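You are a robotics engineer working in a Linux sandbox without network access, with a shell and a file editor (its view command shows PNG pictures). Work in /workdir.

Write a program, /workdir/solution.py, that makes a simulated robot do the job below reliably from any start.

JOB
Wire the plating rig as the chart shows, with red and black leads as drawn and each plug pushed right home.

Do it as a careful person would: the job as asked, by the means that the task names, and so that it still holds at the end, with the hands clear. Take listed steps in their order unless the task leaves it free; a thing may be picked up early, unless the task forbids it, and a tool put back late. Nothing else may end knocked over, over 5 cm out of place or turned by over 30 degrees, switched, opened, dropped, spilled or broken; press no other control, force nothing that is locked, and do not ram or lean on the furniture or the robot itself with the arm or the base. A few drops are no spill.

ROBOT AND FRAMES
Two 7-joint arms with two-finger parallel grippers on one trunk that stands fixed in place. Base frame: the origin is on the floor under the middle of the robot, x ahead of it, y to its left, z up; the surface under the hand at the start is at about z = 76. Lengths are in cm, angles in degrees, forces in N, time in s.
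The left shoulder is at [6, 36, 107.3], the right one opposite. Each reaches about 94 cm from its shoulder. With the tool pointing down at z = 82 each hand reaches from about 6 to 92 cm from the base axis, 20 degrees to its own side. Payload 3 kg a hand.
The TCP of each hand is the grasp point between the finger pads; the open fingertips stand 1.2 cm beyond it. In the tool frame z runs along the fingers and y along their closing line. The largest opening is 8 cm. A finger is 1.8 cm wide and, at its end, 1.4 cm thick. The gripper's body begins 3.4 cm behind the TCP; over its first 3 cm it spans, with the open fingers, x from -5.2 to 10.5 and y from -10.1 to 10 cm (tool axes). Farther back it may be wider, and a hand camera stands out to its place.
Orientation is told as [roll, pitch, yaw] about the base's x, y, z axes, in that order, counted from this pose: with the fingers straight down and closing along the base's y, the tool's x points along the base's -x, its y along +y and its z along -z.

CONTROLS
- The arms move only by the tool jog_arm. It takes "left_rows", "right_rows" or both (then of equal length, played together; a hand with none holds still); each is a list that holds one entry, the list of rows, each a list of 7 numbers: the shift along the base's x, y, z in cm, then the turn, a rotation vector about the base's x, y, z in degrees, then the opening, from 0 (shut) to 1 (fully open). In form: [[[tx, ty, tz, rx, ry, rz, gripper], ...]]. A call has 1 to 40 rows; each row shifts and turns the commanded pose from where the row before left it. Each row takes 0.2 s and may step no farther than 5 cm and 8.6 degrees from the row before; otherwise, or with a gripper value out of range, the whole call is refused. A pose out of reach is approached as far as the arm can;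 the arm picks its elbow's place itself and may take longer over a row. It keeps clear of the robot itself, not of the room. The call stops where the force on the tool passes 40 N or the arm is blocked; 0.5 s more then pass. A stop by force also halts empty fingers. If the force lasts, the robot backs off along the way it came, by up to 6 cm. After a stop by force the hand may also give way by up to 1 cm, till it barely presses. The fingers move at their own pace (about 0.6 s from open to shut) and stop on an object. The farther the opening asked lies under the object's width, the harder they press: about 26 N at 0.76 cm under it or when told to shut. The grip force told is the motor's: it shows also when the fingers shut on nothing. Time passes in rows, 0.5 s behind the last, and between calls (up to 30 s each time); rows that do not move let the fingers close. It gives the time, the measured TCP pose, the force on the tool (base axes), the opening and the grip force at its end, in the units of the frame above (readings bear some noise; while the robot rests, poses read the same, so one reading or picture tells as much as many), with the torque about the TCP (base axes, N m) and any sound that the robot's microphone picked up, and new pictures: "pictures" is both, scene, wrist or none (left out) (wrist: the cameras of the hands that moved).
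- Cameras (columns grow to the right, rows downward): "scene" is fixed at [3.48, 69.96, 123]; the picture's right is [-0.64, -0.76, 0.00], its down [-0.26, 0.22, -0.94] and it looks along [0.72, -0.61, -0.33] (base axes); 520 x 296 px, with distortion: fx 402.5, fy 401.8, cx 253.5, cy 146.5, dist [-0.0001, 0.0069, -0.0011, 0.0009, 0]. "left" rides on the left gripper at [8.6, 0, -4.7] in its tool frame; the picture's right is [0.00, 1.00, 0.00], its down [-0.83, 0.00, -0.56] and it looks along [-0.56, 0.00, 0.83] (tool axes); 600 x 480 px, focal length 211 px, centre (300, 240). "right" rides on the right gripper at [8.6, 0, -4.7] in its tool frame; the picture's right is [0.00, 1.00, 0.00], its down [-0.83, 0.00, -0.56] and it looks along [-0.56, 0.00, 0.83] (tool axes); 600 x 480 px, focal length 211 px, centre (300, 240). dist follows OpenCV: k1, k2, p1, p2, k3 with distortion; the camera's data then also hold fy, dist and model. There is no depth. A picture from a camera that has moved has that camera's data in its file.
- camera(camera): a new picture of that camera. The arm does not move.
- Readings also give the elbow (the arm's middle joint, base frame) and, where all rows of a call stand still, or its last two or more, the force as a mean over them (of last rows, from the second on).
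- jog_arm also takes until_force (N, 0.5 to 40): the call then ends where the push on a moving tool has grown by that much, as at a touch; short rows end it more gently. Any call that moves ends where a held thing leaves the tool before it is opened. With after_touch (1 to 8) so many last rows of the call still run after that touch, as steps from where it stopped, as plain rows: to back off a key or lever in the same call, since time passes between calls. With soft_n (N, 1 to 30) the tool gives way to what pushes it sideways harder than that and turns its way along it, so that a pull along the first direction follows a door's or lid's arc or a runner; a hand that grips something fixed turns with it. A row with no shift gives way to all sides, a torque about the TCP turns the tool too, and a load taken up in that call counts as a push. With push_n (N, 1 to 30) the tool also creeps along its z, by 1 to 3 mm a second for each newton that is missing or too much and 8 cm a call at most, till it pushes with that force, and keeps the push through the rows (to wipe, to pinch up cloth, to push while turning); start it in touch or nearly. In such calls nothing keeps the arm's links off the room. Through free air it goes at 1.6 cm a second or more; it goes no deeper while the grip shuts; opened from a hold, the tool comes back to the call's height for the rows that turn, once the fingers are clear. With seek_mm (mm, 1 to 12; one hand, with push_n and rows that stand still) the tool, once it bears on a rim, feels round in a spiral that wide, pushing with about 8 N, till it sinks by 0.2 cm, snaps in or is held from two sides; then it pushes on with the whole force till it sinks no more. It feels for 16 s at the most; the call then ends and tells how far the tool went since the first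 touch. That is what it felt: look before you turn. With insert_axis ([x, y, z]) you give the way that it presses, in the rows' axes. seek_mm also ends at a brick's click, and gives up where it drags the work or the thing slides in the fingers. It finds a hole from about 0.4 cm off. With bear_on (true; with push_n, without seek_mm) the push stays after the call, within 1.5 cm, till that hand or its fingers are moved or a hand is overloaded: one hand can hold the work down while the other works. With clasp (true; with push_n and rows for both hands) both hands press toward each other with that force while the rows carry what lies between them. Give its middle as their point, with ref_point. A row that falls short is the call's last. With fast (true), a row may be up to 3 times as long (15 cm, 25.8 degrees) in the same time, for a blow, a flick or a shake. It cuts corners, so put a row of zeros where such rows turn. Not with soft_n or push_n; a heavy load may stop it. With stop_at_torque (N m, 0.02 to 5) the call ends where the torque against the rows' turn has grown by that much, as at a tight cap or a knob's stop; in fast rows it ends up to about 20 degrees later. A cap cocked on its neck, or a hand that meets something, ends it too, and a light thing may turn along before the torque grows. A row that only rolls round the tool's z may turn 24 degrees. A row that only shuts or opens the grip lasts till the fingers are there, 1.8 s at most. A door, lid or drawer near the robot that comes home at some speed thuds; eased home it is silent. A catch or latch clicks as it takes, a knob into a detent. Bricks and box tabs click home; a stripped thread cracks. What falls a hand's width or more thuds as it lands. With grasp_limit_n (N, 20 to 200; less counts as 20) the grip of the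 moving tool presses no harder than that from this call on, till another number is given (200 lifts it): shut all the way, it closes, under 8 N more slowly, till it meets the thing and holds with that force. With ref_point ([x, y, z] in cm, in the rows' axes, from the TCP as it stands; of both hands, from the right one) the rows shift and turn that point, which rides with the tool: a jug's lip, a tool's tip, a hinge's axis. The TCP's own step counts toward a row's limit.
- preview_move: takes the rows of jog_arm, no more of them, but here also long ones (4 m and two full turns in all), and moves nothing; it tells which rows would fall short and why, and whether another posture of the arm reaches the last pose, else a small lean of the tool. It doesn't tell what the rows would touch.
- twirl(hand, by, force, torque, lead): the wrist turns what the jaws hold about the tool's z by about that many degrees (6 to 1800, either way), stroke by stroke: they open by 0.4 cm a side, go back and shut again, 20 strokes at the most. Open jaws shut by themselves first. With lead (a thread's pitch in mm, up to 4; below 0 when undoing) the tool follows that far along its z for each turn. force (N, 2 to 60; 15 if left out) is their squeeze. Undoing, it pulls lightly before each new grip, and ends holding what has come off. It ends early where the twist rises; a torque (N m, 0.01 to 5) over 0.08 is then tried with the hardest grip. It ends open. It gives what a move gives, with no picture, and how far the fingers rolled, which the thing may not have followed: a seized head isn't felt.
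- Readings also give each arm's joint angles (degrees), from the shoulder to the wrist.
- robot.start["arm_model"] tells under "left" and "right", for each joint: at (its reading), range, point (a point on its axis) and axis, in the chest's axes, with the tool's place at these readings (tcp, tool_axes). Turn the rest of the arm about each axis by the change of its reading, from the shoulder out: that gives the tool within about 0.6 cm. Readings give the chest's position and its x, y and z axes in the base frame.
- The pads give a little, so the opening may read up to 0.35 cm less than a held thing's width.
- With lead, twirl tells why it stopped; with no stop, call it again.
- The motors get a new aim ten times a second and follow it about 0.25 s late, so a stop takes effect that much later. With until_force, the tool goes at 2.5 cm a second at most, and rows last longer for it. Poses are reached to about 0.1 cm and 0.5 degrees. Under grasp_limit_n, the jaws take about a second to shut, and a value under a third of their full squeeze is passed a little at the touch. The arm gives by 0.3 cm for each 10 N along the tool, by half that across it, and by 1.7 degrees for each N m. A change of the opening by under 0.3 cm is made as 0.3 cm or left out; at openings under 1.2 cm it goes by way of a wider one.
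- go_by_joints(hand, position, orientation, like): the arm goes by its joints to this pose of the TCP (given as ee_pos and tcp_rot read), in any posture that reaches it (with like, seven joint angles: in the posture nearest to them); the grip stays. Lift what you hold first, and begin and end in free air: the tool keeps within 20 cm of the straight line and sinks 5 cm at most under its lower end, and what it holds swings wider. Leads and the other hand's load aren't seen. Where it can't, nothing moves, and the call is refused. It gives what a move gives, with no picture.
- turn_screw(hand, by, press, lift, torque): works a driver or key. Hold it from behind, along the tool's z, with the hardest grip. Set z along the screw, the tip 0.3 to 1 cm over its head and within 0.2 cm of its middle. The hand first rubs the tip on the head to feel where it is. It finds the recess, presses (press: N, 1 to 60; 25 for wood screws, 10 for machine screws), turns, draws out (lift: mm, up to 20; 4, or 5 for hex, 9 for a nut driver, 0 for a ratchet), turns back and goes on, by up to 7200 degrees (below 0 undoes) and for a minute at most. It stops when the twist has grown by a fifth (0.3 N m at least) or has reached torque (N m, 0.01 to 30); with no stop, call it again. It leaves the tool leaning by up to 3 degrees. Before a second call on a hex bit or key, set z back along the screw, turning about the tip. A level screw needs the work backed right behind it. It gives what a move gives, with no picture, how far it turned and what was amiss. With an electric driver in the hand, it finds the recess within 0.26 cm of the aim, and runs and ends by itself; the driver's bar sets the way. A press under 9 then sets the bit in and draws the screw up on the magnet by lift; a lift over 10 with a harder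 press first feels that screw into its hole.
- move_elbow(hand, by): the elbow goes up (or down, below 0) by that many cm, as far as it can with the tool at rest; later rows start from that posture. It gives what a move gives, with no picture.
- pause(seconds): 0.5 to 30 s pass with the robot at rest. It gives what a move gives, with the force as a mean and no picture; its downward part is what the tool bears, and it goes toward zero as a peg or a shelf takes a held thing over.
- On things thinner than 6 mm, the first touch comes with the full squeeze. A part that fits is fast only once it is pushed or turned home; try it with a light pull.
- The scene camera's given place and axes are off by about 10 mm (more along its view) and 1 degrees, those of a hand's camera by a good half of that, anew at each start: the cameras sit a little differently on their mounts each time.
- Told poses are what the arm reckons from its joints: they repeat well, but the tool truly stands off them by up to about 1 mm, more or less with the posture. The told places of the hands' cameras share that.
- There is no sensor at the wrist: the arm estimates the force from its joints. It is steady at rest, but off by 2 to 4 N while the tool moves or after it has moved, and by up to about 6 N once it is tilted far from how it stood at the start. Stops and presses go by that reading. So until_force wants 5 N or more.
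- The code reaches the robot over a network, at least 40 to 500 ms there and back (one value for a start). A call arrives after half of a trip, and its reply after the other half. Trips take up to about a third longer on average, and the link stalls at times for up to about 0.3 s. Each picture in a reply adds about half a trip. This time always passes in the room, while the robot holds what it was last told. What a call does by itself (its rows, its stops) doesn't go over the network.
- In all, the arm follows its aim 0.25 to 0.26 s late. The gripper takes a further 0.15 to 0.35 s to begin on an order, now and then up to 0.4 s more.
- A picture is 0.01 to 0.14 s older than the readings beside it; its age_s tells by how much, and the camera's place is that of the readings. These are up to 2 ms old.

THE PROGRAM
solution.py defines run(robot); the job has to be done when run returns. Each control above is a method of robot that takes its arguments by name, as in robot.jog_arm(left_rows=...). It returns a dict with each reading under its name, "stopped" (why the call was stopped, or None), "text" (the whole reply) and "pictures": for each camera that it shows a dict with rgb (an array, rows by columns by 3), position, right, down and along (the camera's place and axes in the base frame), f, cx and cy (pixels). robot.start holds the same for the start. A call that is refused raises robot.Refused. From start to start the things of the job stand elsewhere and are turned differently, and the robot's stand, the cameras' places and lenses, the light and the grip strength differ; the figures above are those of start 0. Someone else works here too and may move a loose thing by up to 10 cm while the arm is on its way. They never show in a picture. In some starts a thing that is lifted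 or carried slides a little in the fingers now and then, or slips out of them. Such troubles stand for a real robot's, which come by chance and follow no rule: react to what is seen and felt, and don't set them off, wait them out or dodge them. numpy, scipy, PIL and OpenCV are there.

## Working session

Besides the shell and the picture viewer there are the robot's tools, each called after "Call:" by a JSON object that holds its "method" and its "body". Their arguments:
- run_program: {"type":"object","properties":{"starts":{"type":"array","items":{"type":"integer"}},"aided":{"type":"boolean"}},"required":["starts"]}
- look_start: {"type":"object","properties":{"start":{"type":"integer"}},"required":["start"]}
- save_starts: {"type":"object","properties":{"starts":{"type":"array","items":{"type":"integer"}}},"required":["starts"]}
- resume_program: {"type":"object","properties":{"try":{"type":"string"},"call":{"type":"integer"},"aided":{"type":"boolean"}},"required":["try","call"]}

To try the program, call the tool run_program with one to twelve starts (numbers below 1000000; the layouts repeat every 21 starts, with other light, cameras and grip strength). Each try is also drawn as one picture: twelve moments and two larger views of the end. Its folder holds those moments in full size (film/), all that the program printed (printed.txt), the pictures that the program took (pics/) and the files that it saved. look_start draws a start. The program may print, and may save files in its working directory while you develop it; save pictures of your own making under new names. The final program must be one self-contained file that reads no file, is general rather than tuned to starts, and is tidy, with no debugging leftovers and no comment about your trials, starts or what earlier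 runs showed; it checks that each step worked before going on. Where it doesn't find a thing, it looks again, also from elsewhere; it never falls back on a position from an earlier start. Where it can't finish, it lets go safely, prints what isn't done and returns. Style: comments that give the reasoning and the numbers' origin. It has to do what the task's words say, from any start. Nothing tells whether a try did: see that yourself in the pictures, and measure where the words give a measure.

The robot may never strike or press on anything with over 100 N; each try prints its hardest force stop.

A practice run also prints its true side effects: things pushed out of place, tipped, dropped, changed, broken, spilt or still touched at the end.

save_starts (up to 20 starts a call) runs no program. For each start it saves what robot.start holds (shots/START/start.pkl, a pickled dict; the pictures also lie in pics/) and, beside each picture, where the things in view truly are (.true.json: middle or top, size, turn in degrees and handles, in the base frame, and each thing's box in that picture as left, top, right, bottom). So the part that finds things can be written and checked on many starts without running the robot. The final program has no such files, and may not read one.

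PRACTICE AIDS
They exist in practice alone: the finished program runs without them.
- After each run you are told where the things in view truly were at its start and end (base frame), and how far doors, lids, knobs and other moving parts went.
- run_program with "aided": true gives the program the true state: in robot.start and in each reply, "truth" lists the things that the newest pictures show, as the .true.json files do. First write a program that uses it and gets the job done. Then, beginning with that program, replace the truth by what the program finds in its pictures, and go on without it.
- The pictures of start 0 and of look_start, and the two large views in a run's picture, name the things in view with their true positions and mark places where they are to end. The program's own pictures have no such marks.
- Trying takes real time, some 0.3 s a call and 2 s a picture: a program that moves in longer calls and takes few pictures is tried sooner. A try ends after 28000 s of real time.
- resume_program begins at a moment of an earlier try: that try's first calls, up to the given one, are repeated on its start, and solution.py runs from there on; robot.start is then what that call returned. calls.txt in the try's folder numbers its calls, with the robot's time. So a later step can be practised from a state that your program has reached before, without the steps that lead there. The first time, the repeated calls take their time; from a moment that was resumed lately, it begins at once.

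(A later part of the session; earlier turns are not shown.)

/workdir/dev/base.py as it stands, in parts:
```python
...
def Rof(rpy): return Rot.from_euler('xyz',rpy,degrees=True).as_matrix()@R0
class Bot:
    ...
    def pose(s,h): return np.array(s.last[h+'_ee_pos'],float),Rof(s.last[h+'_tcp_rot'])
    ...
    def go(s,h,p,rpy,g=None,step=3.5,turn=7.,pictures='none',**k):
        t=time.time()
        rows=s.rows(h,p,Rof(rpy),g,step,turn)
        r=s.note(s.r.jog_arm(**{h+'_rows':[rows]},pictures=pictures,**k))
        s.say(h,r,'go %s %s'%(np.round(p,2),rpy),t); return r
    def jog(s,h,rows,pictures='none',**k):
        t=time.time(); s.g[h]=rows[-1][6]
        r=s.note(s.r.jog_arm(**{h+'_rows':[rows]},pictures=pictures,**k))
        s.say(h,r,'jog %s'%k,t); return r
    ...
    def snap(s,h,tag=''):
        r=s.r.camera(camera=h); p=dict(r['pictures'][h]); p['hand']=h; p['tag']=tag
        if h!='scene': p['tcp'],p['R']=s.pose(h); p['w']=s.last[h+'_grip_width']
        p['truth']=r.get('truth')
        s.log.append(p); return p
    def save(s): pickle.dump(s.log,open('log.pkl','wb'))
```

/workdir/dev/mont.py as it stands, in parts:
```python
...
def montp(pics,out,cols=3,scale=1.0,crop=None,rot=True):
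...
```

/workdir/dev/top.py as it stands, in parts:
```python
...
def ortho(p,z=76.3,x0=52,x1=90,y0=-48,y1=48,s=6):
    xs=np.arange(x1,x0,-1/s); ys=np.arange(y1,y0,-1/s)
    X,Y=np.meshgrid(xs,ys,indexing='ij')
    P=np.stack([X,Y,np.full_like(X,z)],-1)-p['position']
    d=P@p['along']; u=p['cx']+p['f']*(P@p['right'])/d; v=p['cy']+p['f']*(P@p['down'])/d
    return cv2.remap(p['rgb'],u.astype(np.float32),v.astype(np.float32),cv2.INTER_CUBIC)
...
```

View /workdir/dev/a.png

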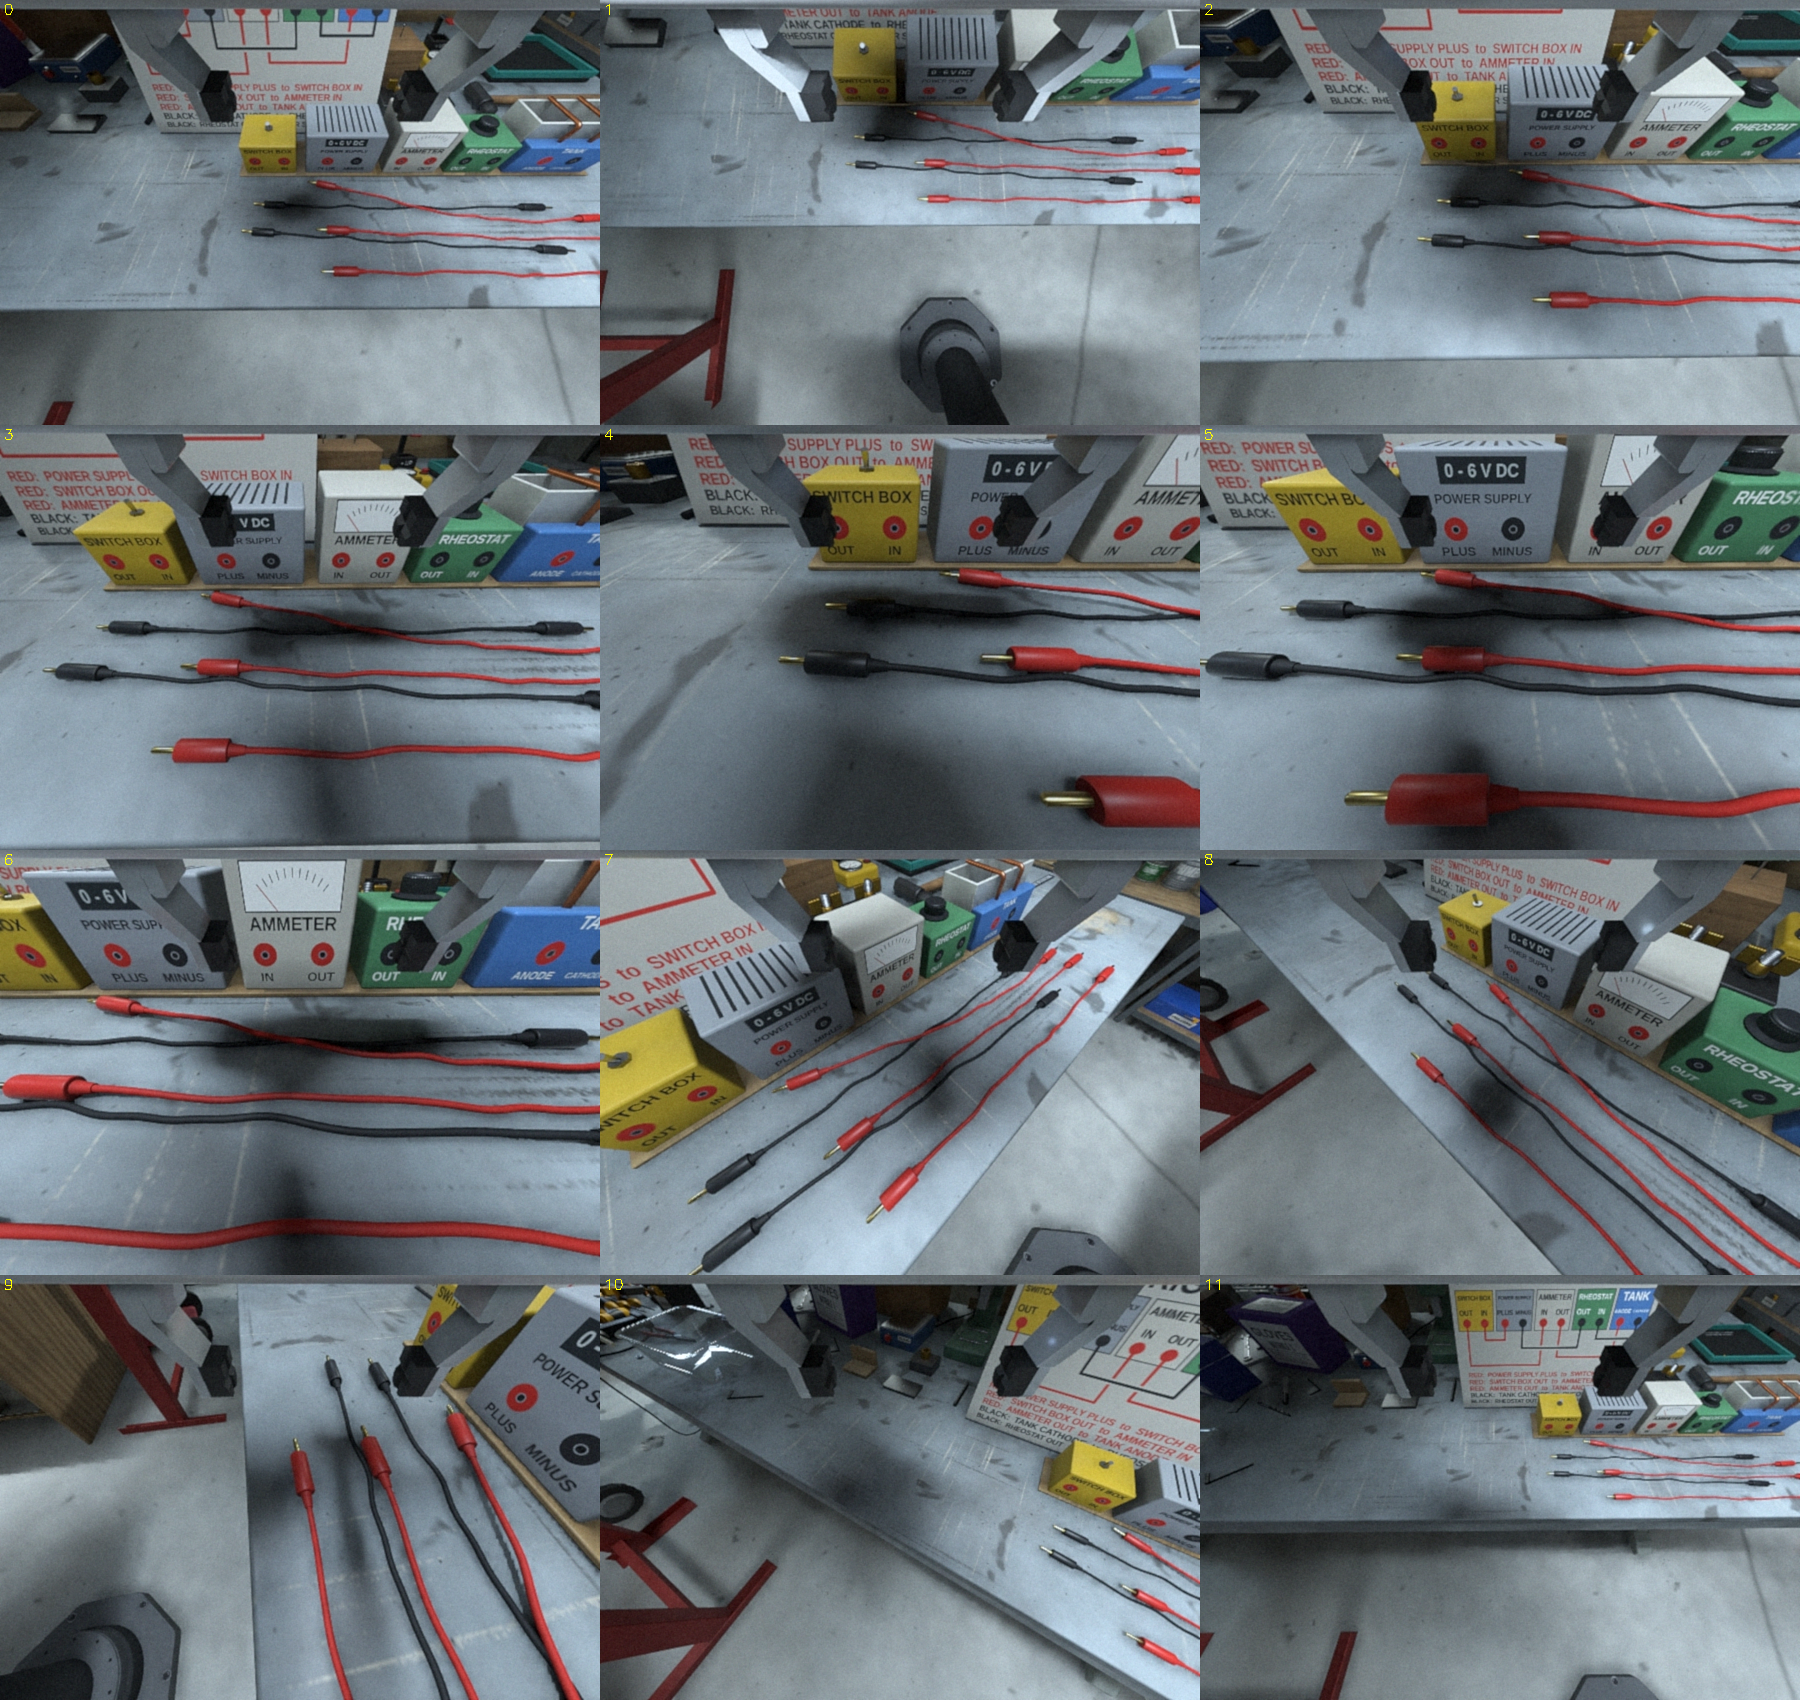

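View /workdir/dev/b.png

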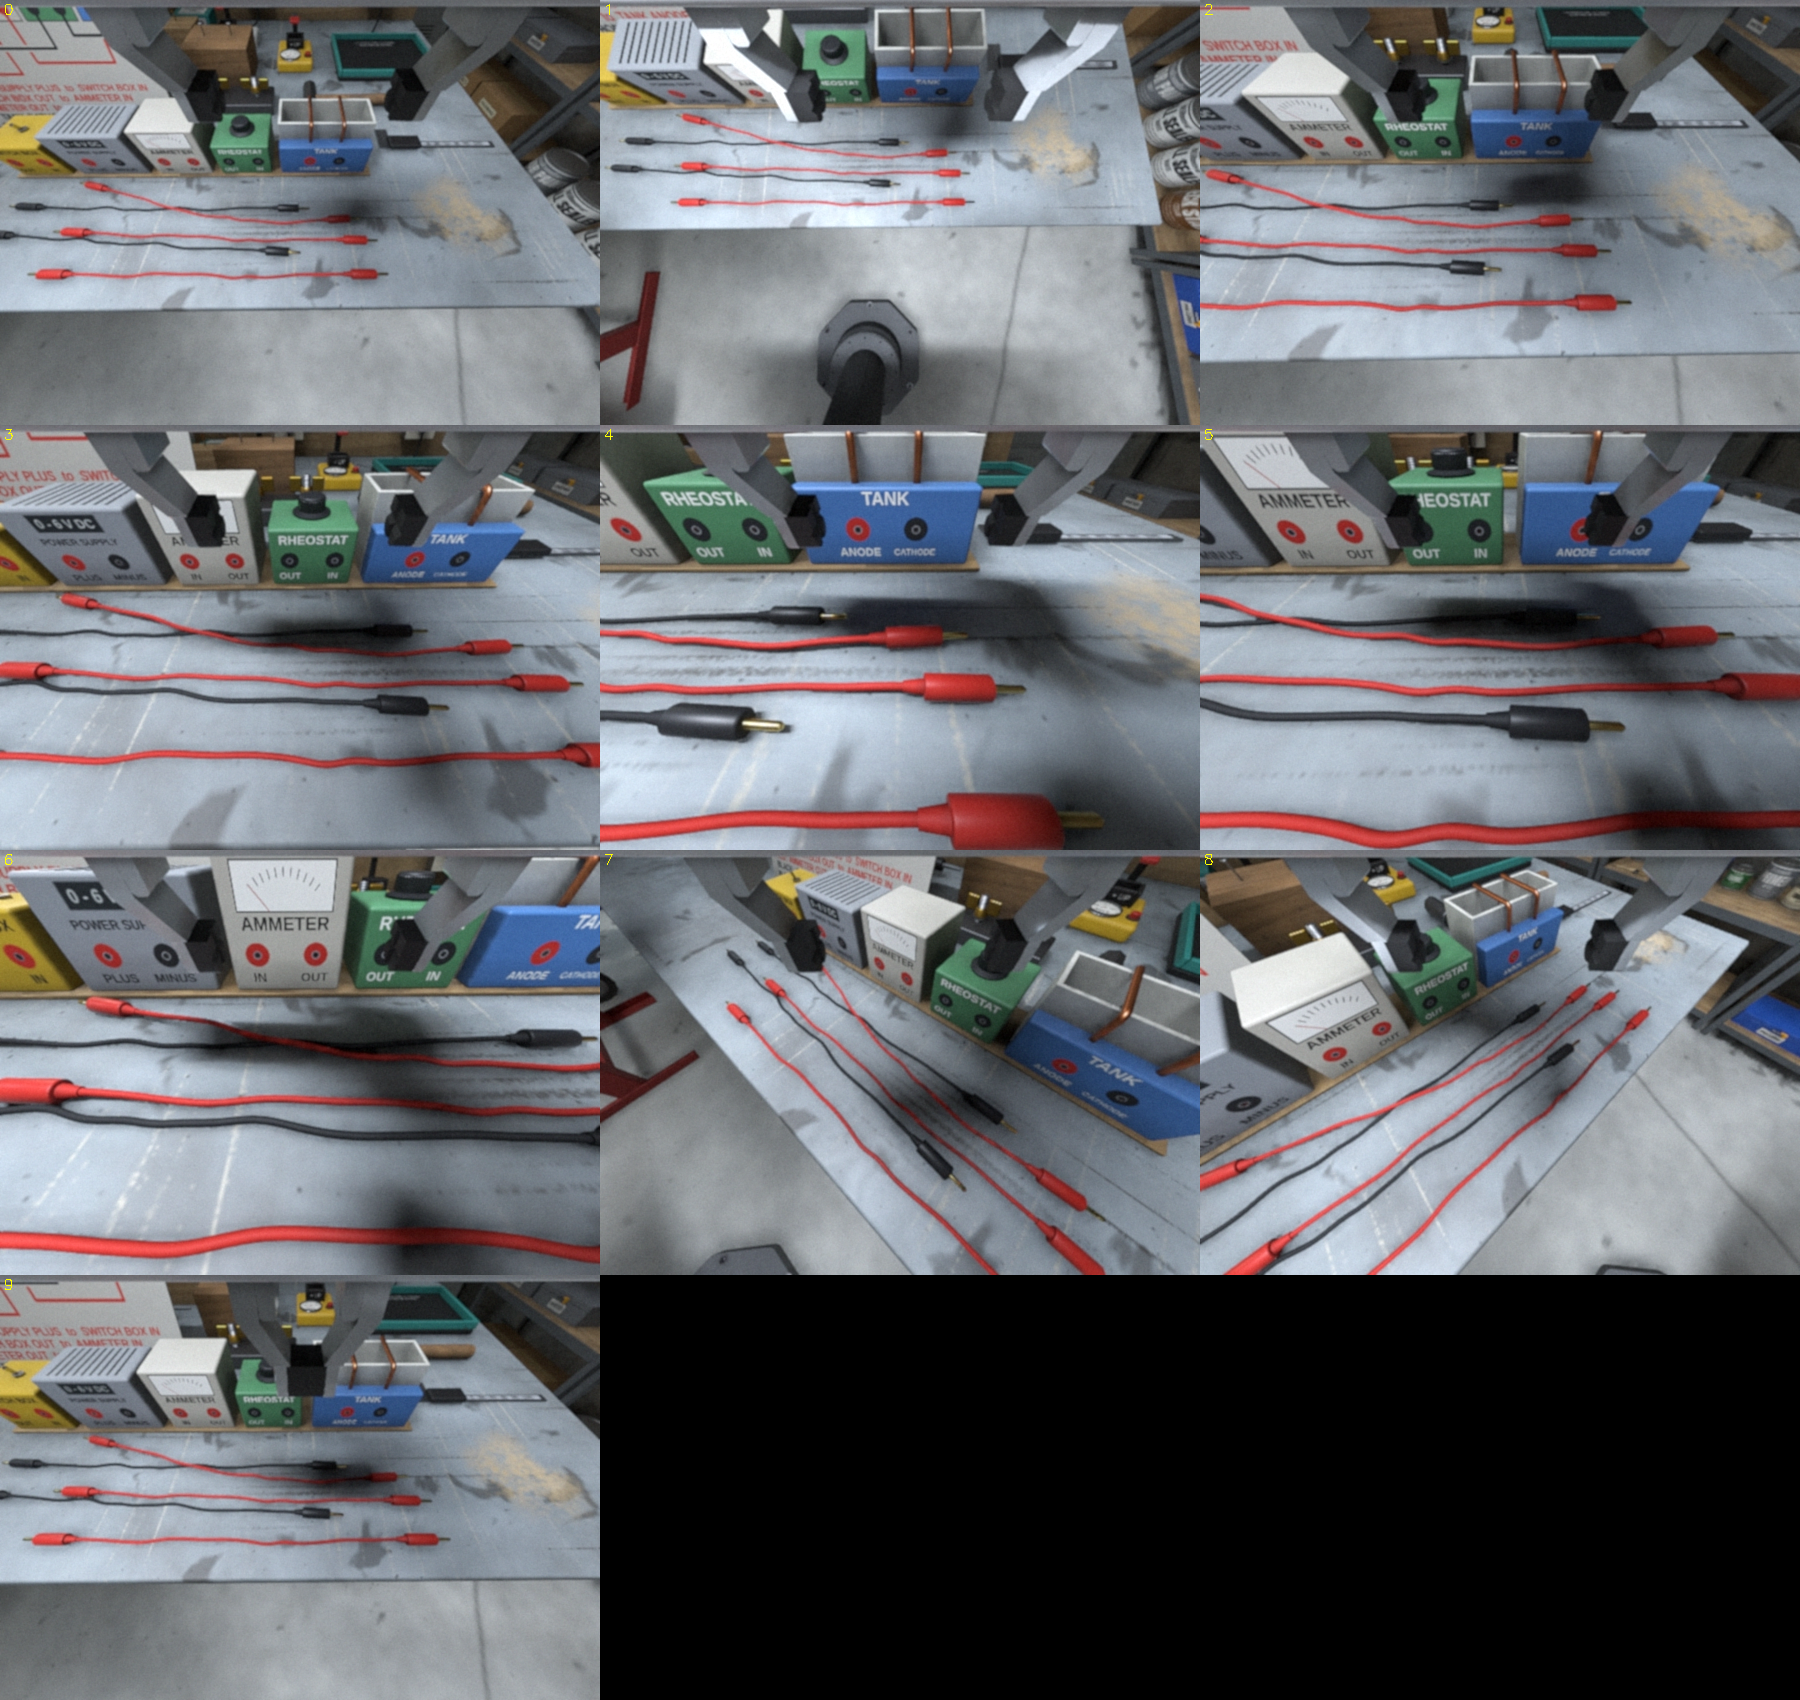

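```bash
cd /workdir; cat > dev/ba0.py <<'E'
import sys,pickle,numpy as np,cv2
from scipy.optimize import least_squares
from scipy.spatial.transform import Rotation as Rot
L=pickle.load(open('runs/004_start0/log.pkl','rb'))
def cam(p,c):
    A=np.array([p['right'],p['down'],p['along']]).T
    return p['position']+A@c[:3], A@Rot.from_rotvec(c[3:6]).as_matrix()
def proj(p,c,X):
    o,A=cam(p,c); q=(X-o)@A
    return np.stack([p['cx']+p['f']*q[...,0]/q[...,2],p['cy']+p['f']*q[...,1]/q[...,2]],-1)
clk={3:{0:(114,137),1:(160,137),2:(226,137),3:(270,137),4:(341,136),5:(385,136),6:(436,136),7:(482,135),8:(563,134)},
6:{1:(31,106),2:(114,105),3:(174,105),4:(264,105),5:(322,105),6:(392,104),7:(452,104),8:(549,103)},
4:{1:(293,103),2:(380,103),4:(528,103)},0:{0:(254,161),1:(282,161),8:(545,161),9:(572,161)},
7:{0:(36,282),1:(104,244),2:(181,199),3:(223,174),4:(279,141)},8:{2:(312,117),4:(397,161),5:(440,183),6:(500,216),7:(559,247)},
16:{5:(24,105),6:(97,105),7:(158,105),8:(257,104),9:(315,104)},18:{2:(106,106),3:(166,106),4:(257,105),5:(315,105),8:(545,104)},
19:{8:(466,215),9:(521,249),6:(345,154)},20:{3:(44,254),4:(136,204),5:(182,178)}}
obs=[(i,k,599-m[0],424-m[1]) for i,d in clk.items() for k,m in d.items()]
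def unpack(x): return {'left':x[:6],'right':x[6:12]},np.stack([np.full(10,x[12]),x[14:24],np.full(10,x[13])],1)
def res(x,obs,free=False):
    C,S=unpack(x)
    if free: S=S+np.stack([x[24:34],np.zeros(10),x[34:44]],1)
    r=[proj(L[i],C[L[i]['hand']],S[k])-(u,v) for i,k,u,v in obs]
    return np.concatenate([np.ravel(r),x[[0,1,2,6,7,8]]/.5,x[[3,4,5,9,10,11]]/.012,x[24:]/1.])
x=np.r_[np.zeros(12),79.5,79.8,np.linspace(30,-22,10)]
x=least_squares(res,x,args=(obs,)).x
print(np.round(x,3),np.std(res(x,obs)))
def patch(p,c,X,h=1.5,s=20):
    g=np.arange(-h*s,h*s+1)/s
    Y,Z=np.meshgrid(-g,-g)
    P=X+np.stack([0*Y,Y,Z],-1); uv=proj(p,c,P).astype(np.float32)
    return cv2.remap(p['rgb'],uv[...,0],uv[...,1],cv2.INTER_CUBIC)
for it in range(2):
    C,S=unpack(x); obs=[]; tiles=[]
    for i,p in enumerate(L):
        row=[]
        for k in range(10):
            c=C[p['hand']]; uv=proj(p,c,S[k]); o,A=cam(p,c)
            t=patch(p,c,S[k]); ok=False
            if 15<uv[0]<585 and 15<uv[1]<400 and (S[k]-o)@A[:,2]>1:
                f=t.astype(np.float32); T=f[8:-8,8:-8]
                g=np.arange(-22,23); rr=np.hypot(*np.meshgrid(g,g))
                best=None
                ch=(f[...,0]-f[...,1]) if k in(0,1,2,4,5,8) else -f.mean(2)
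                if k in (0,1): ch=f[...,0]-2*f[...,1]
                tm=cv2.GaussianBlur(((rr<16)&(rr>6.5)).astype(np.float32),(0,0),1.5)
                m=cv2.matchTemplate(ch,tm,cv2.TM_CCOEFF_NORMED); a,b=np.unravel_index(m.argmax(),m.shape)
                if m.max()>.8 and 0<a<16 and 0<b<16:
                    da=.5*(m[a-1,b]-m[a+1,b])/(m[a-1,b]-2*m[a,b]+m[a+1,b]); db=.5*(m[a,b-1]-m[a,b+1])/(m[a,b-1]-2*m[a,b]+m[a,b+1])
                    uv=proj(p,c,S[k]+[0,-(b+db-8)/20,-(a+da-8)/20]); obs.append((i,k,*uv)); ok=True
            t=t.copy()
            if ok: t[:3,:8]=(0,255,0)
            row.append(t)
        tiles.append(np.vstack(row))
    r=least_squares(res,x,args=(obs,),loss='soft_l1',f_scale=.5); x=r.x
    print(len(obs),np.round(x,3),np.std(res(x,obs)))
cv2.imwrite('dev/a.png',np.hstack(tiles)[...,::-1])
r=least_squares(res,np.r_[x,np.zeros(20)],args=(obs,True),loss='soft_l1',f_scale=.5); print(np.round(r.x[12:],2))
rr=res(x,obs)[:2*len(obs)].reshape(-1,2); I=np.array([o[0] for o in obs])
for i in np.unique(I): print(i,(I==i).sum(),np.round(rr[I==i].mean(0),2),np.round(rr[I==i].std(0),2))
pickle.dump(x,open('dev/x0.pkl','wb'))
E
python3 dev/ba0.py
```

```text
[ 8.3000e-01  1.3000e-02 -7.0000e-01 -4.0000e-03 -5.0000e-03  6.0000e-03
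  3.3000e-01  1.6000e-01 -4.7200e-01  2.0000e-03 -6.0000e-03  8.0000e-03
  7.8975e+01  7.9631e+01  2.9638e+01  2.5015e+01  1.8231e+01  1.3581e+01
  6.3360e+00  1.7630e+00 -3.8620e+00 -8.5390e+00 -1.6594e+01 -2.1116e+01] 0.9826048063454771
129 [ 9.2600e-01  1.3000e-01 -7.4800e-01  1.0000e-03 -6.0000e-03  5.0000e-03
  3.3500e-01  2.1100e-01 -5.3300e-01  4.0000e-03 -5.0000e-03  8.0000e-03
  7.9003e+01  7.9687e+01  2.9697e+01  2.5114e+01  1.8217e+01  1.3618e+01
  6.4270e+00  1.8290e+00 -3.7840e+00 -8.3940e+00 -1.6553e+01 -2.1160e+01] 0.32993421587082217
129 [ 9.2700e-01  1.3200e-01 -7.4800e-01  1.0000e-03 -6.0000e-03  5.0000e-03
  3.3300e-01  2.1400e-01 -5.3200e-01  4.0000e-03 -5.0000e-03  8.0000e-03
  7.9005e+01  7.9688e+01  2.9694e+01  2.5111e+01  1.8215e+01  1.3615e+01
  6.4250e+00  1.8270e+00 -3.7870e+00 -8.4000e+00 -1.6556e+01 -2.1163e+01] 0.32931318377665775
[ 7.901e+01  7.968e+01  2.972e+01  2.512e+01  1.821e+01  1.361e+01
  6.420e+00  1.830e+00 -3.790e+00 -8.400e+00 -1.655e+01 -2.116e+01
  4.000e-02  1.000e-02  0.000e+00 -2.000e-02 -1.000e-02 -0.000e+00
 -0.000e+00 -0.000e+00  1.000e-02 -2.000e-02 -4.000e-02 -1.000e-02
  1.000e-02 -1.000e-02  2.000e-02  2.000e-02  0.000e+00 -0.000e+00
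  1.000e-02 -0.000e+00]
0 9 [ 0.12 -0.01] [0.1  0.08]
1 6 [0.08 0.01] [0.1  0.03]
2 8 [-0.  -0.1] [0.12 0.06]
3 8 [0.1  0.03] [0.13 0.18]
4 3 [-0.12 -0.35] [0.06 0.07]
5 4 [-0.08  0.32] [0.08 0.21]
6 6 [-0.01 -0.04] [0.14 0.25]
7 8 [-0.22 -0.31] [0.08 0.07]
8 6 [0.31 0.42] [0.07 0.07]
9 2 [0.35 0.7 ] [0.09 0.28]
10 3 [-0.55  0.04] [0.15 0.02]
11 6 [-0.19 -0.01] [0.18 0.08]
12 7 [ 0.34 -0.07] [0.06 0.08]
13 4 [0.66 0.48] [0.07 0.12]
14 7 [0.1  0.12] [0.15 0.08]
15 8 [-0.17 -0.14] [0.13 0.08]
16 3 [-0.06 -0.3 ] [0.07 0.1 ]
17 3 [-0.12 -0.07] [0.49 0.3 ]
18 6 [-0.3   0.09] [0.1 0.1]
19 6 [-0.15 -0.31] [0.45 0.08]
20 7 [0.53 0.41] [0.14 0.15]
21 9 [-0.14 -0.03] [0.08 0.08]
```

View /workdir/dev/a.png

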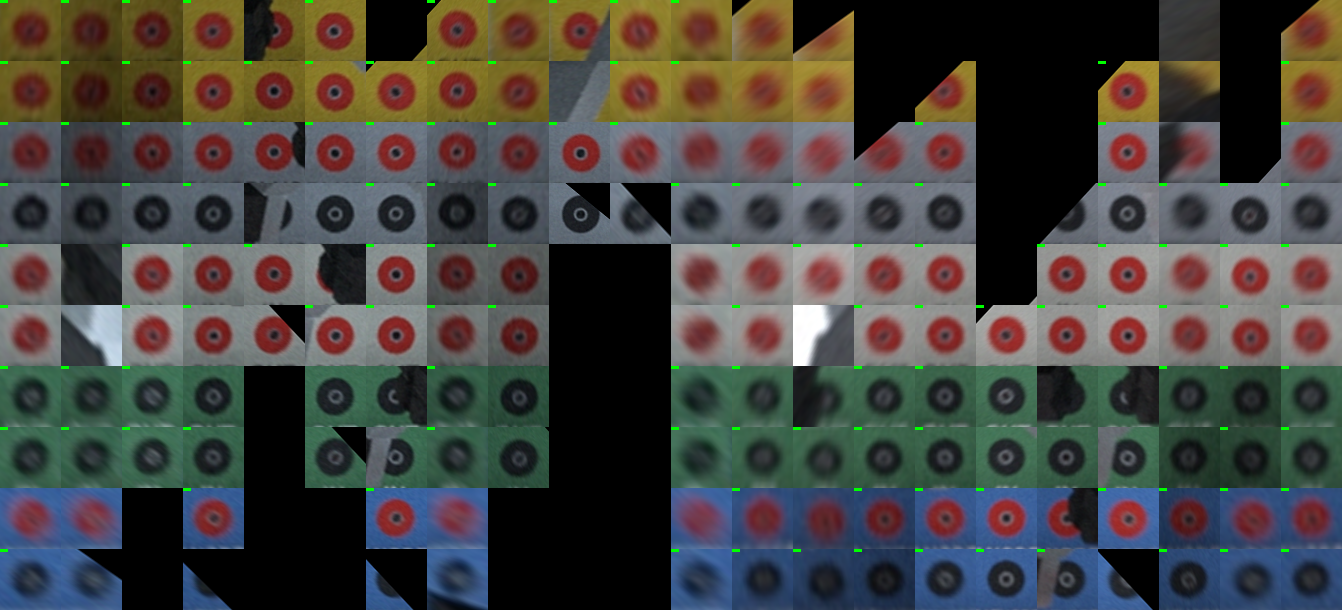

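```bash
cd /workdir; cat > dev/e2.py <<'E'
def near(r,name,p):
    T=[t for t in r['truth'] if t['name']==name]
    return min(T,key=lambda t:np.linalg.norm(np.array(t['centre'])-p))
def run(robot):
    b=Bot(robot); h='right'
    try:
        for a in (0,20,35):
            b.go(h,[70,-33,80.5],[0,-a,0],g=0)
            r=b.jog(h,[[0,0,-.2,0,0,0,0]]*25,until_force=6); print(r['right_moment'])
            b.jog(h,[[0,0,1.5,0,0,0,0]]*2)
        b.go('left',[60,40,105],[0,0,0])
        b.go(h,[70,-10,86],[0,0,0])
        for a in (0,10,20):
            b.go(h,[72,3,80.5],[0,-a,0],g=0)
            r=b.jog(h,[[.2,0,0,0,0,0,0]]*35,until_force=6); print(r['right_moment'])
            b.jog(h,[[-1.5,0,0,0,0,0,0]]*3)
        b.go(h,[63,-20,88],[0,-20,-45],g=.45)
        a=np.radians(20); zt=Rof([0,-20,-90])[:,2]
        G=np.array([62.8,-23.3+.9,76.65]); T=G-zt*.9
        b.go(h,T+[0,0,6],[0,-20,-90]); b.snap(h,'above')
        b.go(h,T+[0,0,1.5],[0,-20,-90],step=1.5); b.go(h,T,[0,-20,-90],step=.5); b.snap(h,'down')
        r=b.jog(h,[[0]*7]*3); b.snap(h,'shut')
        p,R=b.pose(h); tip=R.T@(np.array([62.8,-23.3-2.9,76.65])-p); print('tip in tool',tip)
        r=b.go(h,T+[0,0,6],[0,-20,-90],step=1.5); b.snap(h,'lifted')
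        Ri=Rof([0,-20,0]); S=np.array([79.0,-16.56,79.69])
        r=b.go(h,S-[6,0,-2]-Ri@tip,[0,-20,0])
        r=b.go(h,S-[1,0,0]-Ri@tip,[0,-20,0],step=1); r=b.go(h,S-[1,0,0]-Ri@tip,[0,-20,0]); q=b.snap(h,'pre')
        print(near(r,'red plug',S))
        b.go('left',[68,12,92],[0,0,-50]); b.snap('left','side'); b.snap('scene')
        for k in range(14):
            r=b.jog(h,[[.1,0,0,0,0,0,0]]*2+[[0]*7]*2); print(near(r,'red plug',S),r['right_moment'],[l for l in r['text'].split('\n') if 'sound' in l or 'mean' in l])
            if r['right_force'][0]<-25: break
        b.snap(h,'in'); b.snap('left','side')
        b.jog(h,[[0,0,0,0,0,0,.35]]*3); b.snap(h,'open')
        r=b.jog(h,[[-.7,0,2,0,0,0,.35]]*4); b.snap(h,'up'); print(near(r,'red plug',S))
        b.go(h,[74,-16,92],[0,15,0],g=1); b.snap(h,'top')
    finally:
        b.save()
E
cat dev/base.py dev/e2.py > solution.py
```

```text
(no output)
```

Call:
{"method": "run_program", "body": {"starts": [0], "aided": true}}

```text
start 0: the program ran to its end; ended at 114 s after 59 calls; force stops 0; side effects: none; picture: runs/005_start0/film.png
truly, at the start (base frame, cm): red lead middle [62.9, -3.1, 76.3]; red plug middle [63.1, 17.1, 76.6], turned 179.0 degrees; red plug middle [62.8, -23.3, 76.6], turned 0.0 degrees; black lead middle [67.1, 8.1, 76.3]; black plug middle [68.5, 28.3, 76.6], turned 168.0 degrees; black plug middle [65.8, -12.1, 76.6], turned 4.0 degrees; red lead middle [67.9, -2.6, 76.3]; red plug middle [68.8, 17.5, 76.6], turned 177.0 degrees; red plug middle [67.3, -22.8, 76.6], turned -2.0 degrees; black lead middle [72.6, 6.7, 76.3]; black plug middle [72.9, 26.9, 76.6], turned -2.0 degrees; black plug middle [72.3, -13.4, 76.6], turned 178.0 degrees; red lead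 middle [71.9, -0.9, 76.6]; red plug middle [76.6, 18.7, 76.6], turned 165.0 degrees; red plug middle [70.5, -20.9, 76.6], turned 3.0 degrees
truly, at the end (base frame, cm): red lead middle [65.8, -4.0, 77.2]; red plug middle [62.8, 15.3, 76.7], turned -1.0 degrees; red plug middle [77.7, -16.5, 79.8], turned 91.0 degrees; black lead middle [67.1, 8.1, 76.3]; black plug middle [68.5, 28.3, 76.6], turned 168.0 degrees; black plug middle [65.8, -12.1, 76.7], turned 4.0 degrees; red lead middle [67.9, -2.6, 76.3]; red plug middle [68.8, 17.5, 76.6], turned 177.0 degrees; red plug middle [67.3, -22.8, 76.6], turned -1.0 degrees; black lead middle [72.6, 6.7, 76.3]; black plug middle [72.9, 26.9, 76.6], turned -2.0 degrees; black plug middle [72.3, -13.4, 76.6], turned 178.0 degrees; red lead middle [71.9, -0.9, 76.6]; red plug middle [76.6, 18.7, 76.6], turned 165.0 degrees; red plug middle [70.5, -20.9, 76.6], turned 3.0 degrees; plating rig middle [82.8, 3.0, 81.1], turned -90.0 degrees
truly, parts that move: caliper jaw slides from 0 (shut) to 130 (open) mm: -0 at the start, -0 to -0 on the way, -0 at the end
F [-0.9, 2.3, 2.0] w 1.2 25.8 q [21.4, 45.6, -6.2, 98.7, -5.4, 16.9, 22.5] t 96.8 stop None rt 1.4
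{'name': 'red plug', 'centre': [77.0, -16.5, 79.8], 'size': [1.3, 1.3, 5.8], 'yaw': 91.0, 'tilt': 90, 'foot_top_z': [79.0, 80.6]} [0.0, 0.07, 0.03] ['left_mean force: [-0.14, 1.13, 0.21]', 'right_mean force: [-0.89, 2.21, 1.98]']
right jog {} -> [75.94, -16.47, 80.7] [0.0, -19.9, 0.2] F [-4.3, 2.6, 2.4] w 1.2 26.1 q [21.2, 45.7, -6.0, 98.4, -5.4, 17.2, 22.4] t 98.6 stop None rt 1.3
{'name': 'red plug', 'centre': [77.1, -16.5, 79.8], 'size': [1.3, 1.3, 5.8], 'yaw': 91.0, 'tilt': 90, 'foot_top_z': [79.0, 80.6]} [0.01, 0.01, 0.12] ['left_mean force: [-0.12, 1.16, 0.23]', 'right_mean force: [-4.37, 2.63, 2.43]']
right jog {} -> [76.04, -16.48, 80.7] [-0.1, -19.8, 0.1] F [-7.4, 1.3, 3.5] w 1.2 26.5 q [21.3, 45.8, -6.1, 98.1, -5.3, 17.4, 22.5] t 100.4 stop None rt 1.3
{'name': 'red plug', 'centre': [77.2, -16.5, 79.8], 'size': [1.3, 1.3, 5.8], 'yaw': 90.0, 'tilt': 90, 'foot_top_z': [79.0, 80.6]} [-0.04, 0.06, 0.08] ['left_mean force: [-0.09, 1.12, 0.26]', 'right_mean force: [-7.42, 1.26, 3.54]']
right jog {} -> [76.16, -16.44, 80.7] [-0.1, -19.7, 0.2] F [-11.1, 1.9, 3.9] w 1.2 26.4 q [21.1, 46.0, -6.0, 97.7, -5.3, 17.7, 22.3] t 102.1 stop None rt 1.5
{'name': 'red plug', 'centre': [77.3, -16.5, 79.8], 'size': [1.3, 1.3, 5.8], 'yaw': 90.0, 'tilt': 90, 'foot_top_z': [79.0, 80.6]} [-0.06, 0.13, 0.03] ['left_mean force: [-0.12, 1.13, 0.27]', 'right_mean force: [-11.09, 1.62, 4.02]']
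right jog {} -> [76.55, -16.47, 80.7] [0.0, -19.8, 0.1] F [-4.1, 2.9, 2.0] w 1.2 25.9 q [20.9, 46.5, -5.9, 96.9, -5.2, 17.9, 22.2] t 104.0 stop None rt 1.2
{'name': 'red plug', 'centre': [77.7, -16.5, 79.8], 'size': [1.3, 1.3, 5.8], 'yaw': 91.0, 'tilt': 90, 'foot_top_z': [79.0, 80.6]} [0.0, 0.21, 0.09] ['left_mean force: [-0.58, 1.45, 0.67]', 'right_mean force: [-4.13, 2.84, 2.18]']
right jog {} -> [76.55, -16.46, 80.7] [-0.1, -19.8, 0.0] F [3.5, 0.5, -0.9] w 2.8 0.0 q [21.1, 46.5, -6.0, 96.9, -5.2, 18.0, 22.4] t 107.8 stop None rt 1.0
right jog {} -> [73.92, -16.64, 88.51] [-0.1, -19.8, 0.0] F [0.9, -0.2, 0.2] w 2.8 0.1 q [22.5, 33.8, -6.8, 105.8, -5.9, 21.7, 22.6] t 110.3 stop None rt 0.5
{'name': 'red plug', 'centre': [77.7, -16.5, 79.8], 'size': [1.3, 1.3, 5.8], 'yaw': 91.0, 'tilt': 90, 'foot_top_z': [79.0, 80.6]}
right go [ 74 -16  92] [0, 15, 0] -> [73.99, -15.91, 92.18] [-0.3, 14.7, 0.2] F [1.9, 1.1, -1.3] w 8.0 0.0 q [15.2, 48.1, 0.4, 65.7, 3.3, 80.5, 14.3] t 113.0 stop None rt 0.6
```

```bash
cd /workdir; sed -e 's/ q \[[^]]*\]//' -e "s/'name': 'red plug', //" -e "s/'size[^]]*\], //" -e "s/\['left_mean[^]]*\]', //" runs/005_start0/printed.txt | cut -c1-200 | head -72; python3 -c "
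import sys,pickle; sys.path.insert(0,'dev')
from mont import *
L=pickle.load(open('runs/005_start0/log.pkl','rb'))
montp([p for p in L if p['hand']!='scene'],'dev/a.png',3,1,crop=(0,60,600,425))
"
```

```text
right go [ 70.  -33.   80.5] [0, 0, 0] -> [69.99, -33.03, 80.49] [0.0, -0.1, 0.2] F [0.3, 1.3, 0.6] w 0.0 19.9 t 2.8 stop None rt 0.6
right jog {'until_force': 6} -> [70.02, -33.01, 77.23] [-0.1, -0.1, 0.2] F [1.3, 1.7, -0.6] w 0.0 21.2 t 7.6 stop stopped in row 19 (right hand): the force on the tool changed by as much as was asked;
[-0.07, 0.17, -0.01]
right jog {} -> [69.99, -33.02, 80.22] [-0.1, -0.2, 0.2] F [0.5, 2.4, -0.2] w 0.0 20.7 t 9.1 stop None rt 0.5
right go [ 70.  -33.   80.5] [0, -20, 0] -> [69.94, -32.98, 80.51] [0.3, -20.1, -0.4] F [0.3, 0.1, 1.4] w 0.0 20.4 t 10.7 stop None rt 0.3
right jog {'until_force': 6} -> [69.92, -32.97, 77.44] [0.2, -20.0, -0.4] F [0.8, -1.5, -0.1] w 0.0 20.6 t 15.4 stop stopped in row 19 (right hand): the force on the tool changed by as much as was ask
[0.13, 0.2, 0.04]
right jog {} -> [69.96, -32.97, 80.43] [0.2, -20.0, -0.4] F [0.8, 0.8, 0.7] w 0.0 20.5 t 16.8 stop None rt 0.5
right go [ 70.  -33.   80.5] [0, -35, 0] -> [69.99, -33.06, 80.56] [0.1, -34.8, 0.2] F [2.8, 0.9, -0.5] w 0.0 19.8 t 18.5 stop None rt 0.4
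right jog {'until_force': 6} -> [70.01, -33.04, 77.51] [0.1, -34.7, 0.2] F [2.3, -0.9, 0.5] w 0.0 20.7 t 23.0 stop stopped in row 18 (right hand): the force on the tool changed by as much as was asked
[0.1, 0.34, 0.04]
right jog {} -> [70.01, -33.05, 80.49] [0.1, -34.7, 0.2] F [2.0, -1.5, 0.2] w 0.0 20.3 t 24.4 stop None rt 0.5
left go [ 60  40 105] [0, 0, 0] -> [59.98, 40.07, 105.01] [-0.1, 0.0, 0.0] F [-1.0, -0.7, 1.1] w 8.0 0.1 t 26.4 stop None rt 0.4
right go [ 70 -10  86] [0, 0, 0] -> [69.96, -10.03, 85.98] [-0.3, -0.1, 0.0] F [2.6, -0.1, -1.4] w 0.0 20.4 t 28.8 stop None rt 0.5
right go [72.   3.  80.5] [0, 0, 0] -> [72.01, 3.04, 80.46] [0.3, 0.0, -0.1] F [1.2, 1.5, -0.6] w 0.0 20.6 t 30.9 stop None rt 0.7
right jog {'until_force': 6} -> [73.82, 3.03, 80.47] [0.4, -0.2, -0.1] F [0.9, 0.8, -0.4] w 0.0 20.5 t 34.0 stop stopped in row 11 (right hand): the force on the tool changed by as much as was asked; 
[-0.13, 0.19, 0.04]
right jog {} -> [69.2, 3.02, 80.45] [0.4, -0.1, -0.1] F [0.9, -0.7, 0.3] w 0.0 20.7 t 35.8 stop None rt 0.6
right go [72.   3.  80.5] [0, -10, 0] -> [72.08, 3.09, 80.59] [0.0, -9.8, 0.0] F [1.9, 1.0, 0.0] w 0.0 20.0 t 37.2 stop None rt 0.3
right jog {'until_force': 6} -> [74.65, 3.03, 80.56] [0.0, -10.0, -0.1] F [-0.1, 0.2, -1.1] w 0.0 20.5 t 41.0 stop stopped in row 15 (right hand): the force on the tool changed by as much as was asked
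[-0.09, 0.03, -0.06]
right jog {} -> [70.1, 3.02, 80.52] [0.0, -9.9, -0.1] F [0.4, 0.9, -1.4] w 0.0 20.5 t 42.6 stop None rt 0.6
right go [72.   3.  80.5] [0, -20, 0] -> [72.04, 3.0, 80.56] [-0.3, -19.7, 0.4] F [1.0, 0.9, 0.0] w 0.0 20.8 t 44.0 stop None rt 0.3
right jog {'until_force': 6} -> [76.99, 2.99, 80.58] [-0.2, -20.1, 0.4] F [-0.5, 0.1, 0.9] w 0.0 20.9 t 50.3 stop stopped in row 27 (right hand): the force on the tool changed by as much as was asked;
[0.03, -0.02, -0.08]
right jog {} -> [72.53, 2.97, 80.48] [-0.2, -20.1, 0.4] F [1.6, -0.8, -0.8] w 0.0 20.4 t 51.9 stop None rt 0.6
right go [ 63 -20  88] [0, -20, -45] -> [62.93, -19.99, 88.06] [0.2, -19.6, -45.2] F [1.3, 0.3, -1.4] w 3.6 0.0 t 54.5 stop None rt 0.6
right go [ 62.8  -22.09  83.5 ] [0, -20, -90] -> [62.83, -22.08, 83.48] [-0.2, -20.1, -90.1] F [4.1, 0.4, -0.3] w 3.6 0.0 t 56.9 stop None rt 0.5
right go [ 62.8  -22.09  79.  ] [0, -20, -90] -> [62.83, -22.06, 78.98] [-0.1, -20.1, -90.0] F [2.2, 1.9, 0.0] w 3.6 0.0 t 59.1 stop None rt 0.4
right go [ 62.8  -22.09  77.5 ] [0, -20, -90] -> [62.77, -22.08, 77.55] [-0.2, -20.1, -90.0] F [1.2, 1.9, 0.1] w 3.6 0.1 t 60.8 stop None rt 0.4
right jog {} -> [62.76, -22.08, 77.54] [-0.2, -20.1, -90.0] F [1.3, 2.0, 0.1] w 1.2 25.4 t 63.5 stop None rt 0.6
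tip in tool [-3.56321119  0.04785956  2.25151848]
right go [ 62.8  -22.09  83.5 ] [0, -20, -90] -> [62.83, -22.06, 83.47] [0.0, -19.9, -90.0] F [1.7, 2.6, -1.8] w 1.2 25.7 t 66.1 stop None rt 0.9
right go [ 68.88 -16.61  82.59] [0, -20, 0] -> [68.92, -16.56, 82.64] [0.3, -20.2, 0.0] F [0.7, 0.4, -0.9] w 1.2 25.6 t 70.4 stop None rt 2.5
right go [ 73.88 -16.61  80.59] [0, -20, 0] -> [73.86, -16.68, 80.51] [0.3, -20.1, -0.1] F [1.6, 1.0, -0.9] w 1.2 25.5 t 72.6 stop None rt 1.5
right go [ 73.88 -16.61  80.59] [0, -20, 0] -> [73.96, -16.62, 80.64] [-0.1, -19.8, 0.0] F [1.6, 0.6, -0.8] w 1.2 26.3 t 73.8 stop None rt 0.7
{'centre': [75.1, -16.7, 79.7], 'yaw': 88.0, 'tilt': 90, 'foot_top_z': [78.9, 80.5]}
left go [68 12 92] [0, 0, -50] -> [67.94, 11.99, 92.0] [-0.1, 0.1, -50.0] F [-0.6, 3.3, 2.1] w 8.0 0.2 t 77.5 stop None rt 2.9
right jog {} -> [74.14, -16.6, 80.62] [-0.1, -19.8, 0.0] F [1.6, 0.5, -2.3] w 1.2 26.1 t 80.5 stop None rt 1.1
{'centre': [75.3, -16.7, 79.7], 'yaw': 88.0, 'tilt': 90, 'foot_top_z': [78.9, 80.5]} [-0.13, 0.17, -0.08] 'right_mean force: [1.74, 0.48, -2.35]']
right jog {} -> [74.26, -16.6, 80.6] [-0.1, -19.8, 0.0] F [1.8, 1.0, -2.3] w 1.2 25.5 t 82.3 stop None rt 1.0
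{'centre': [75.4, -16.7, 79.7], 'yaw': 88.0, 'tilt': 90, 'foot_top_z': [78.9, 80.5]} [-0.08, 0.16, -0.09] 'right_mean force: [1.89, 0.99, -2.29]']
right jog {} -> [74.55, -16.61, 80.62] [-0.1, -19.8, 0.0] F [1.0, 1.3, -2.3] w 1.2 26.2 t 84.2 stop None rt 1.1
{'centre': [75.7, -16.7, 79.7], 'yaw': 88.0, 'tilt': 90, 'foot_top_z': [78.9, 80.5]} [-0.11, 0.09, -0.03] 'right_mean force: [1.0, 1.21, -2.28]']
right jog {} -> [74.71, -16.6, 80.62] [-0.1, -19.8, 0.0] F [1.3, 0.6, -2.4] w 1.2 26.1 t 85.9 stop None rt 1.3
{'centre': [75.8, -16.7, 79.7], 'yaw': 88.0, 'tilt': 90, 'foot_top_z': [78.9, 80.5]} [-0.04, 0.17, 0.01] 'right_mean force: [1.36, 0.6, -2.36]']
right jog {} -> [74.97, -16.65, 80.63] [-0.1, -19.8, 0.0] F [3.0, 1.6, -1.2] w 1.2 25.2 t 87.7 stop None rt 1.1
{'centre': [76.1, -16.7, 79.7], 'yaw': 88.0, 'tilt': 90, 'foot_top_z': [78.9, 80.5]} [-0.12, 0.36, -0.08] 'right_mean force: [2.76, 1.46, -1.25]']
right jog {} -> [75.04, -16.56, 80.66] [-0.1, -19.8, 0.1] F [0.1, 2.4, -0.5] w 1.2 25.9 t 89.4 stop None rt 1.1
{'centre': [76.2, -16.6, 79.8], 'yaw': 88.0, 'tilt': 90, 'foot_top_z': [79.0, 80.5]} [-0.14, 0.23, -0.04] 'right_mean force: [0.22, 2.31, -0.51]']
right jog {} -> [75.24, -16.48, 80.68] [-0.1, -19.9, 0.2] F [-2.2, 3.8, 3.0] w 1.2 25.5 t 91.3 stop None rt 1.3
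{'centre': [76.4, -16.5, 79.8], 'yaw': 90.0, 'tilt': 90, 'foot_top_z': [79.0, 80.6]} [-0.2, 0.11, 0.05] 'right_mean force: [-1.89, 3.59, 3.06]']
right jog {} -> [75.38, -16.47, 80.7] [-0.1, -19.9, 0.2] F [-4.4, 2.5, 3.7] w 1.2 26.2 t 93.1 stop None rt 1.1
{'centre': [76.5, -16.5, 79.8], 'yaw': 90.0, 'tilt': 90, 'foot_top_z': [79.0, 80.6]} [-0.12, 0.05, 0.03] 'right_mean force: [-4.35, 3.09, 3.51]']
right jog {} -> [75.72, -16.46, 80.69] [-0.1, -19.9, 0.2] F [-0.3, 1.2, 2.1] w 1.2 25.9 t 94.9 stop None rt 1.2
{'centre': [76.8, -16.5, 79.8], 'yaw': 91.0, 'tilt': 90, 'foot_top_z': [79.0, 80.6]} [0.07, 0.15, 0.1] 'right_mean force: [-0.76, 1.05, 2.11]']
right jog {} -> [75.86, -16.49, 80.69] [0.0, -19.9, 0.2] F [-0.9, 2.3, 2.0] w 1.2 25.8 t 96.8 stop None rt 1.4
{'centre': [77.0, -16.5, 79.8], 'yaw': 91.0, 'tilt': 90, 'foot_top_z': [79.0, 80.6]} [0.0, 0.07, 0.03] 'right_mean force: [-0.89, 2.21, 1.98]']
right jog {} -> [75.94, -16.47, 80.7] [0.0, -19.9, 0.2] F [-4.3, 2.6, 2.4] w 1.2 26.1 t 98.6 stop None rt 1.3
{'centre': [77.1, -16.5, 79.8], 'yaw': 91.0, 'tilt': 90, 'foot_top_z': [79.0, 80.6]} [0.01, 0.01, 0.12] 'right_mean force: [-4.37, 2.63, 2.43]']
right jog {} -> [76.04, -16.48, 80.7] [-0.1, -19.8, 0.1] F [-7.4, 1.3, 3.5] w 1.2 26.5 t 100.4 stop None rt 1.3
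{'centre': [77.2, -16.5, 79.8], 'yaw': 90.0, 'tilt': 90, 'foot_top_z': [79.0, 80.6]} [-0.04, 0.06, 0.08] 'right_mean force: [-7.42, 1.26, 3.54]']
right jog {} -> [76.16, -16.44, 80.7] [-0.1, -19.7, 0.2] F [-11.1, 1.9, 3.9] w 1.2 26.4 t 102.1 stop None rt 1.5
{'centre': [77.3, -16.5, 79.8], 'yaw': 90.0, 'tilt': 90, 'foot_top_z': [79.0, 80.6]} [-0.06, 0.13, 0.03] 'right_mean force: [-11.09, 1.62, 4.02]']
right jog {} -> [76.55, -16.47, 80.7] [0.0, -19.8, 0.1] F [-4.1, 2.9, 2.0] w 1.2 25.9 t 104.0 stop None rt 1.2
{'centre': [77.7, -16.5, 79.8], 'yaw': 91.0, 'tilt': 90, 'foot_top_z': [79.0, 80.6]} [0.0, 0.21, 0.09] 'right_mean force: [-4.13, 2.84, 2.18]']
right jog {} -> [76.55, -16.46, 80.7] [-0.1, -19.8, 0.0] F [3.5, 0.5, -0.9] w 2.8 0.0 t 107.8 stop None rt 1.0
right jog {} -> [73.92, -16.64, 88.51] [-0.1, -19.8, 0.0] F [0.9, -0.2, 0.2] w 2.8 0.1 t 110.3 stop None rt 0.5
{'centre': [77.7, -16.5, 79.8], 'yaw': 91.0, 'tilt': 90, 'foot_top_z': [79.0, 80.6]}
right go [ 74 -16  92] [0, 15, 0] -> [73.99, -15.91, 92.18] [-0.3, 14.7, 0.2] F [1.9, 1.1, -1.3] w 8.0 0.0 t 113.0 stop None rt 0.6
```

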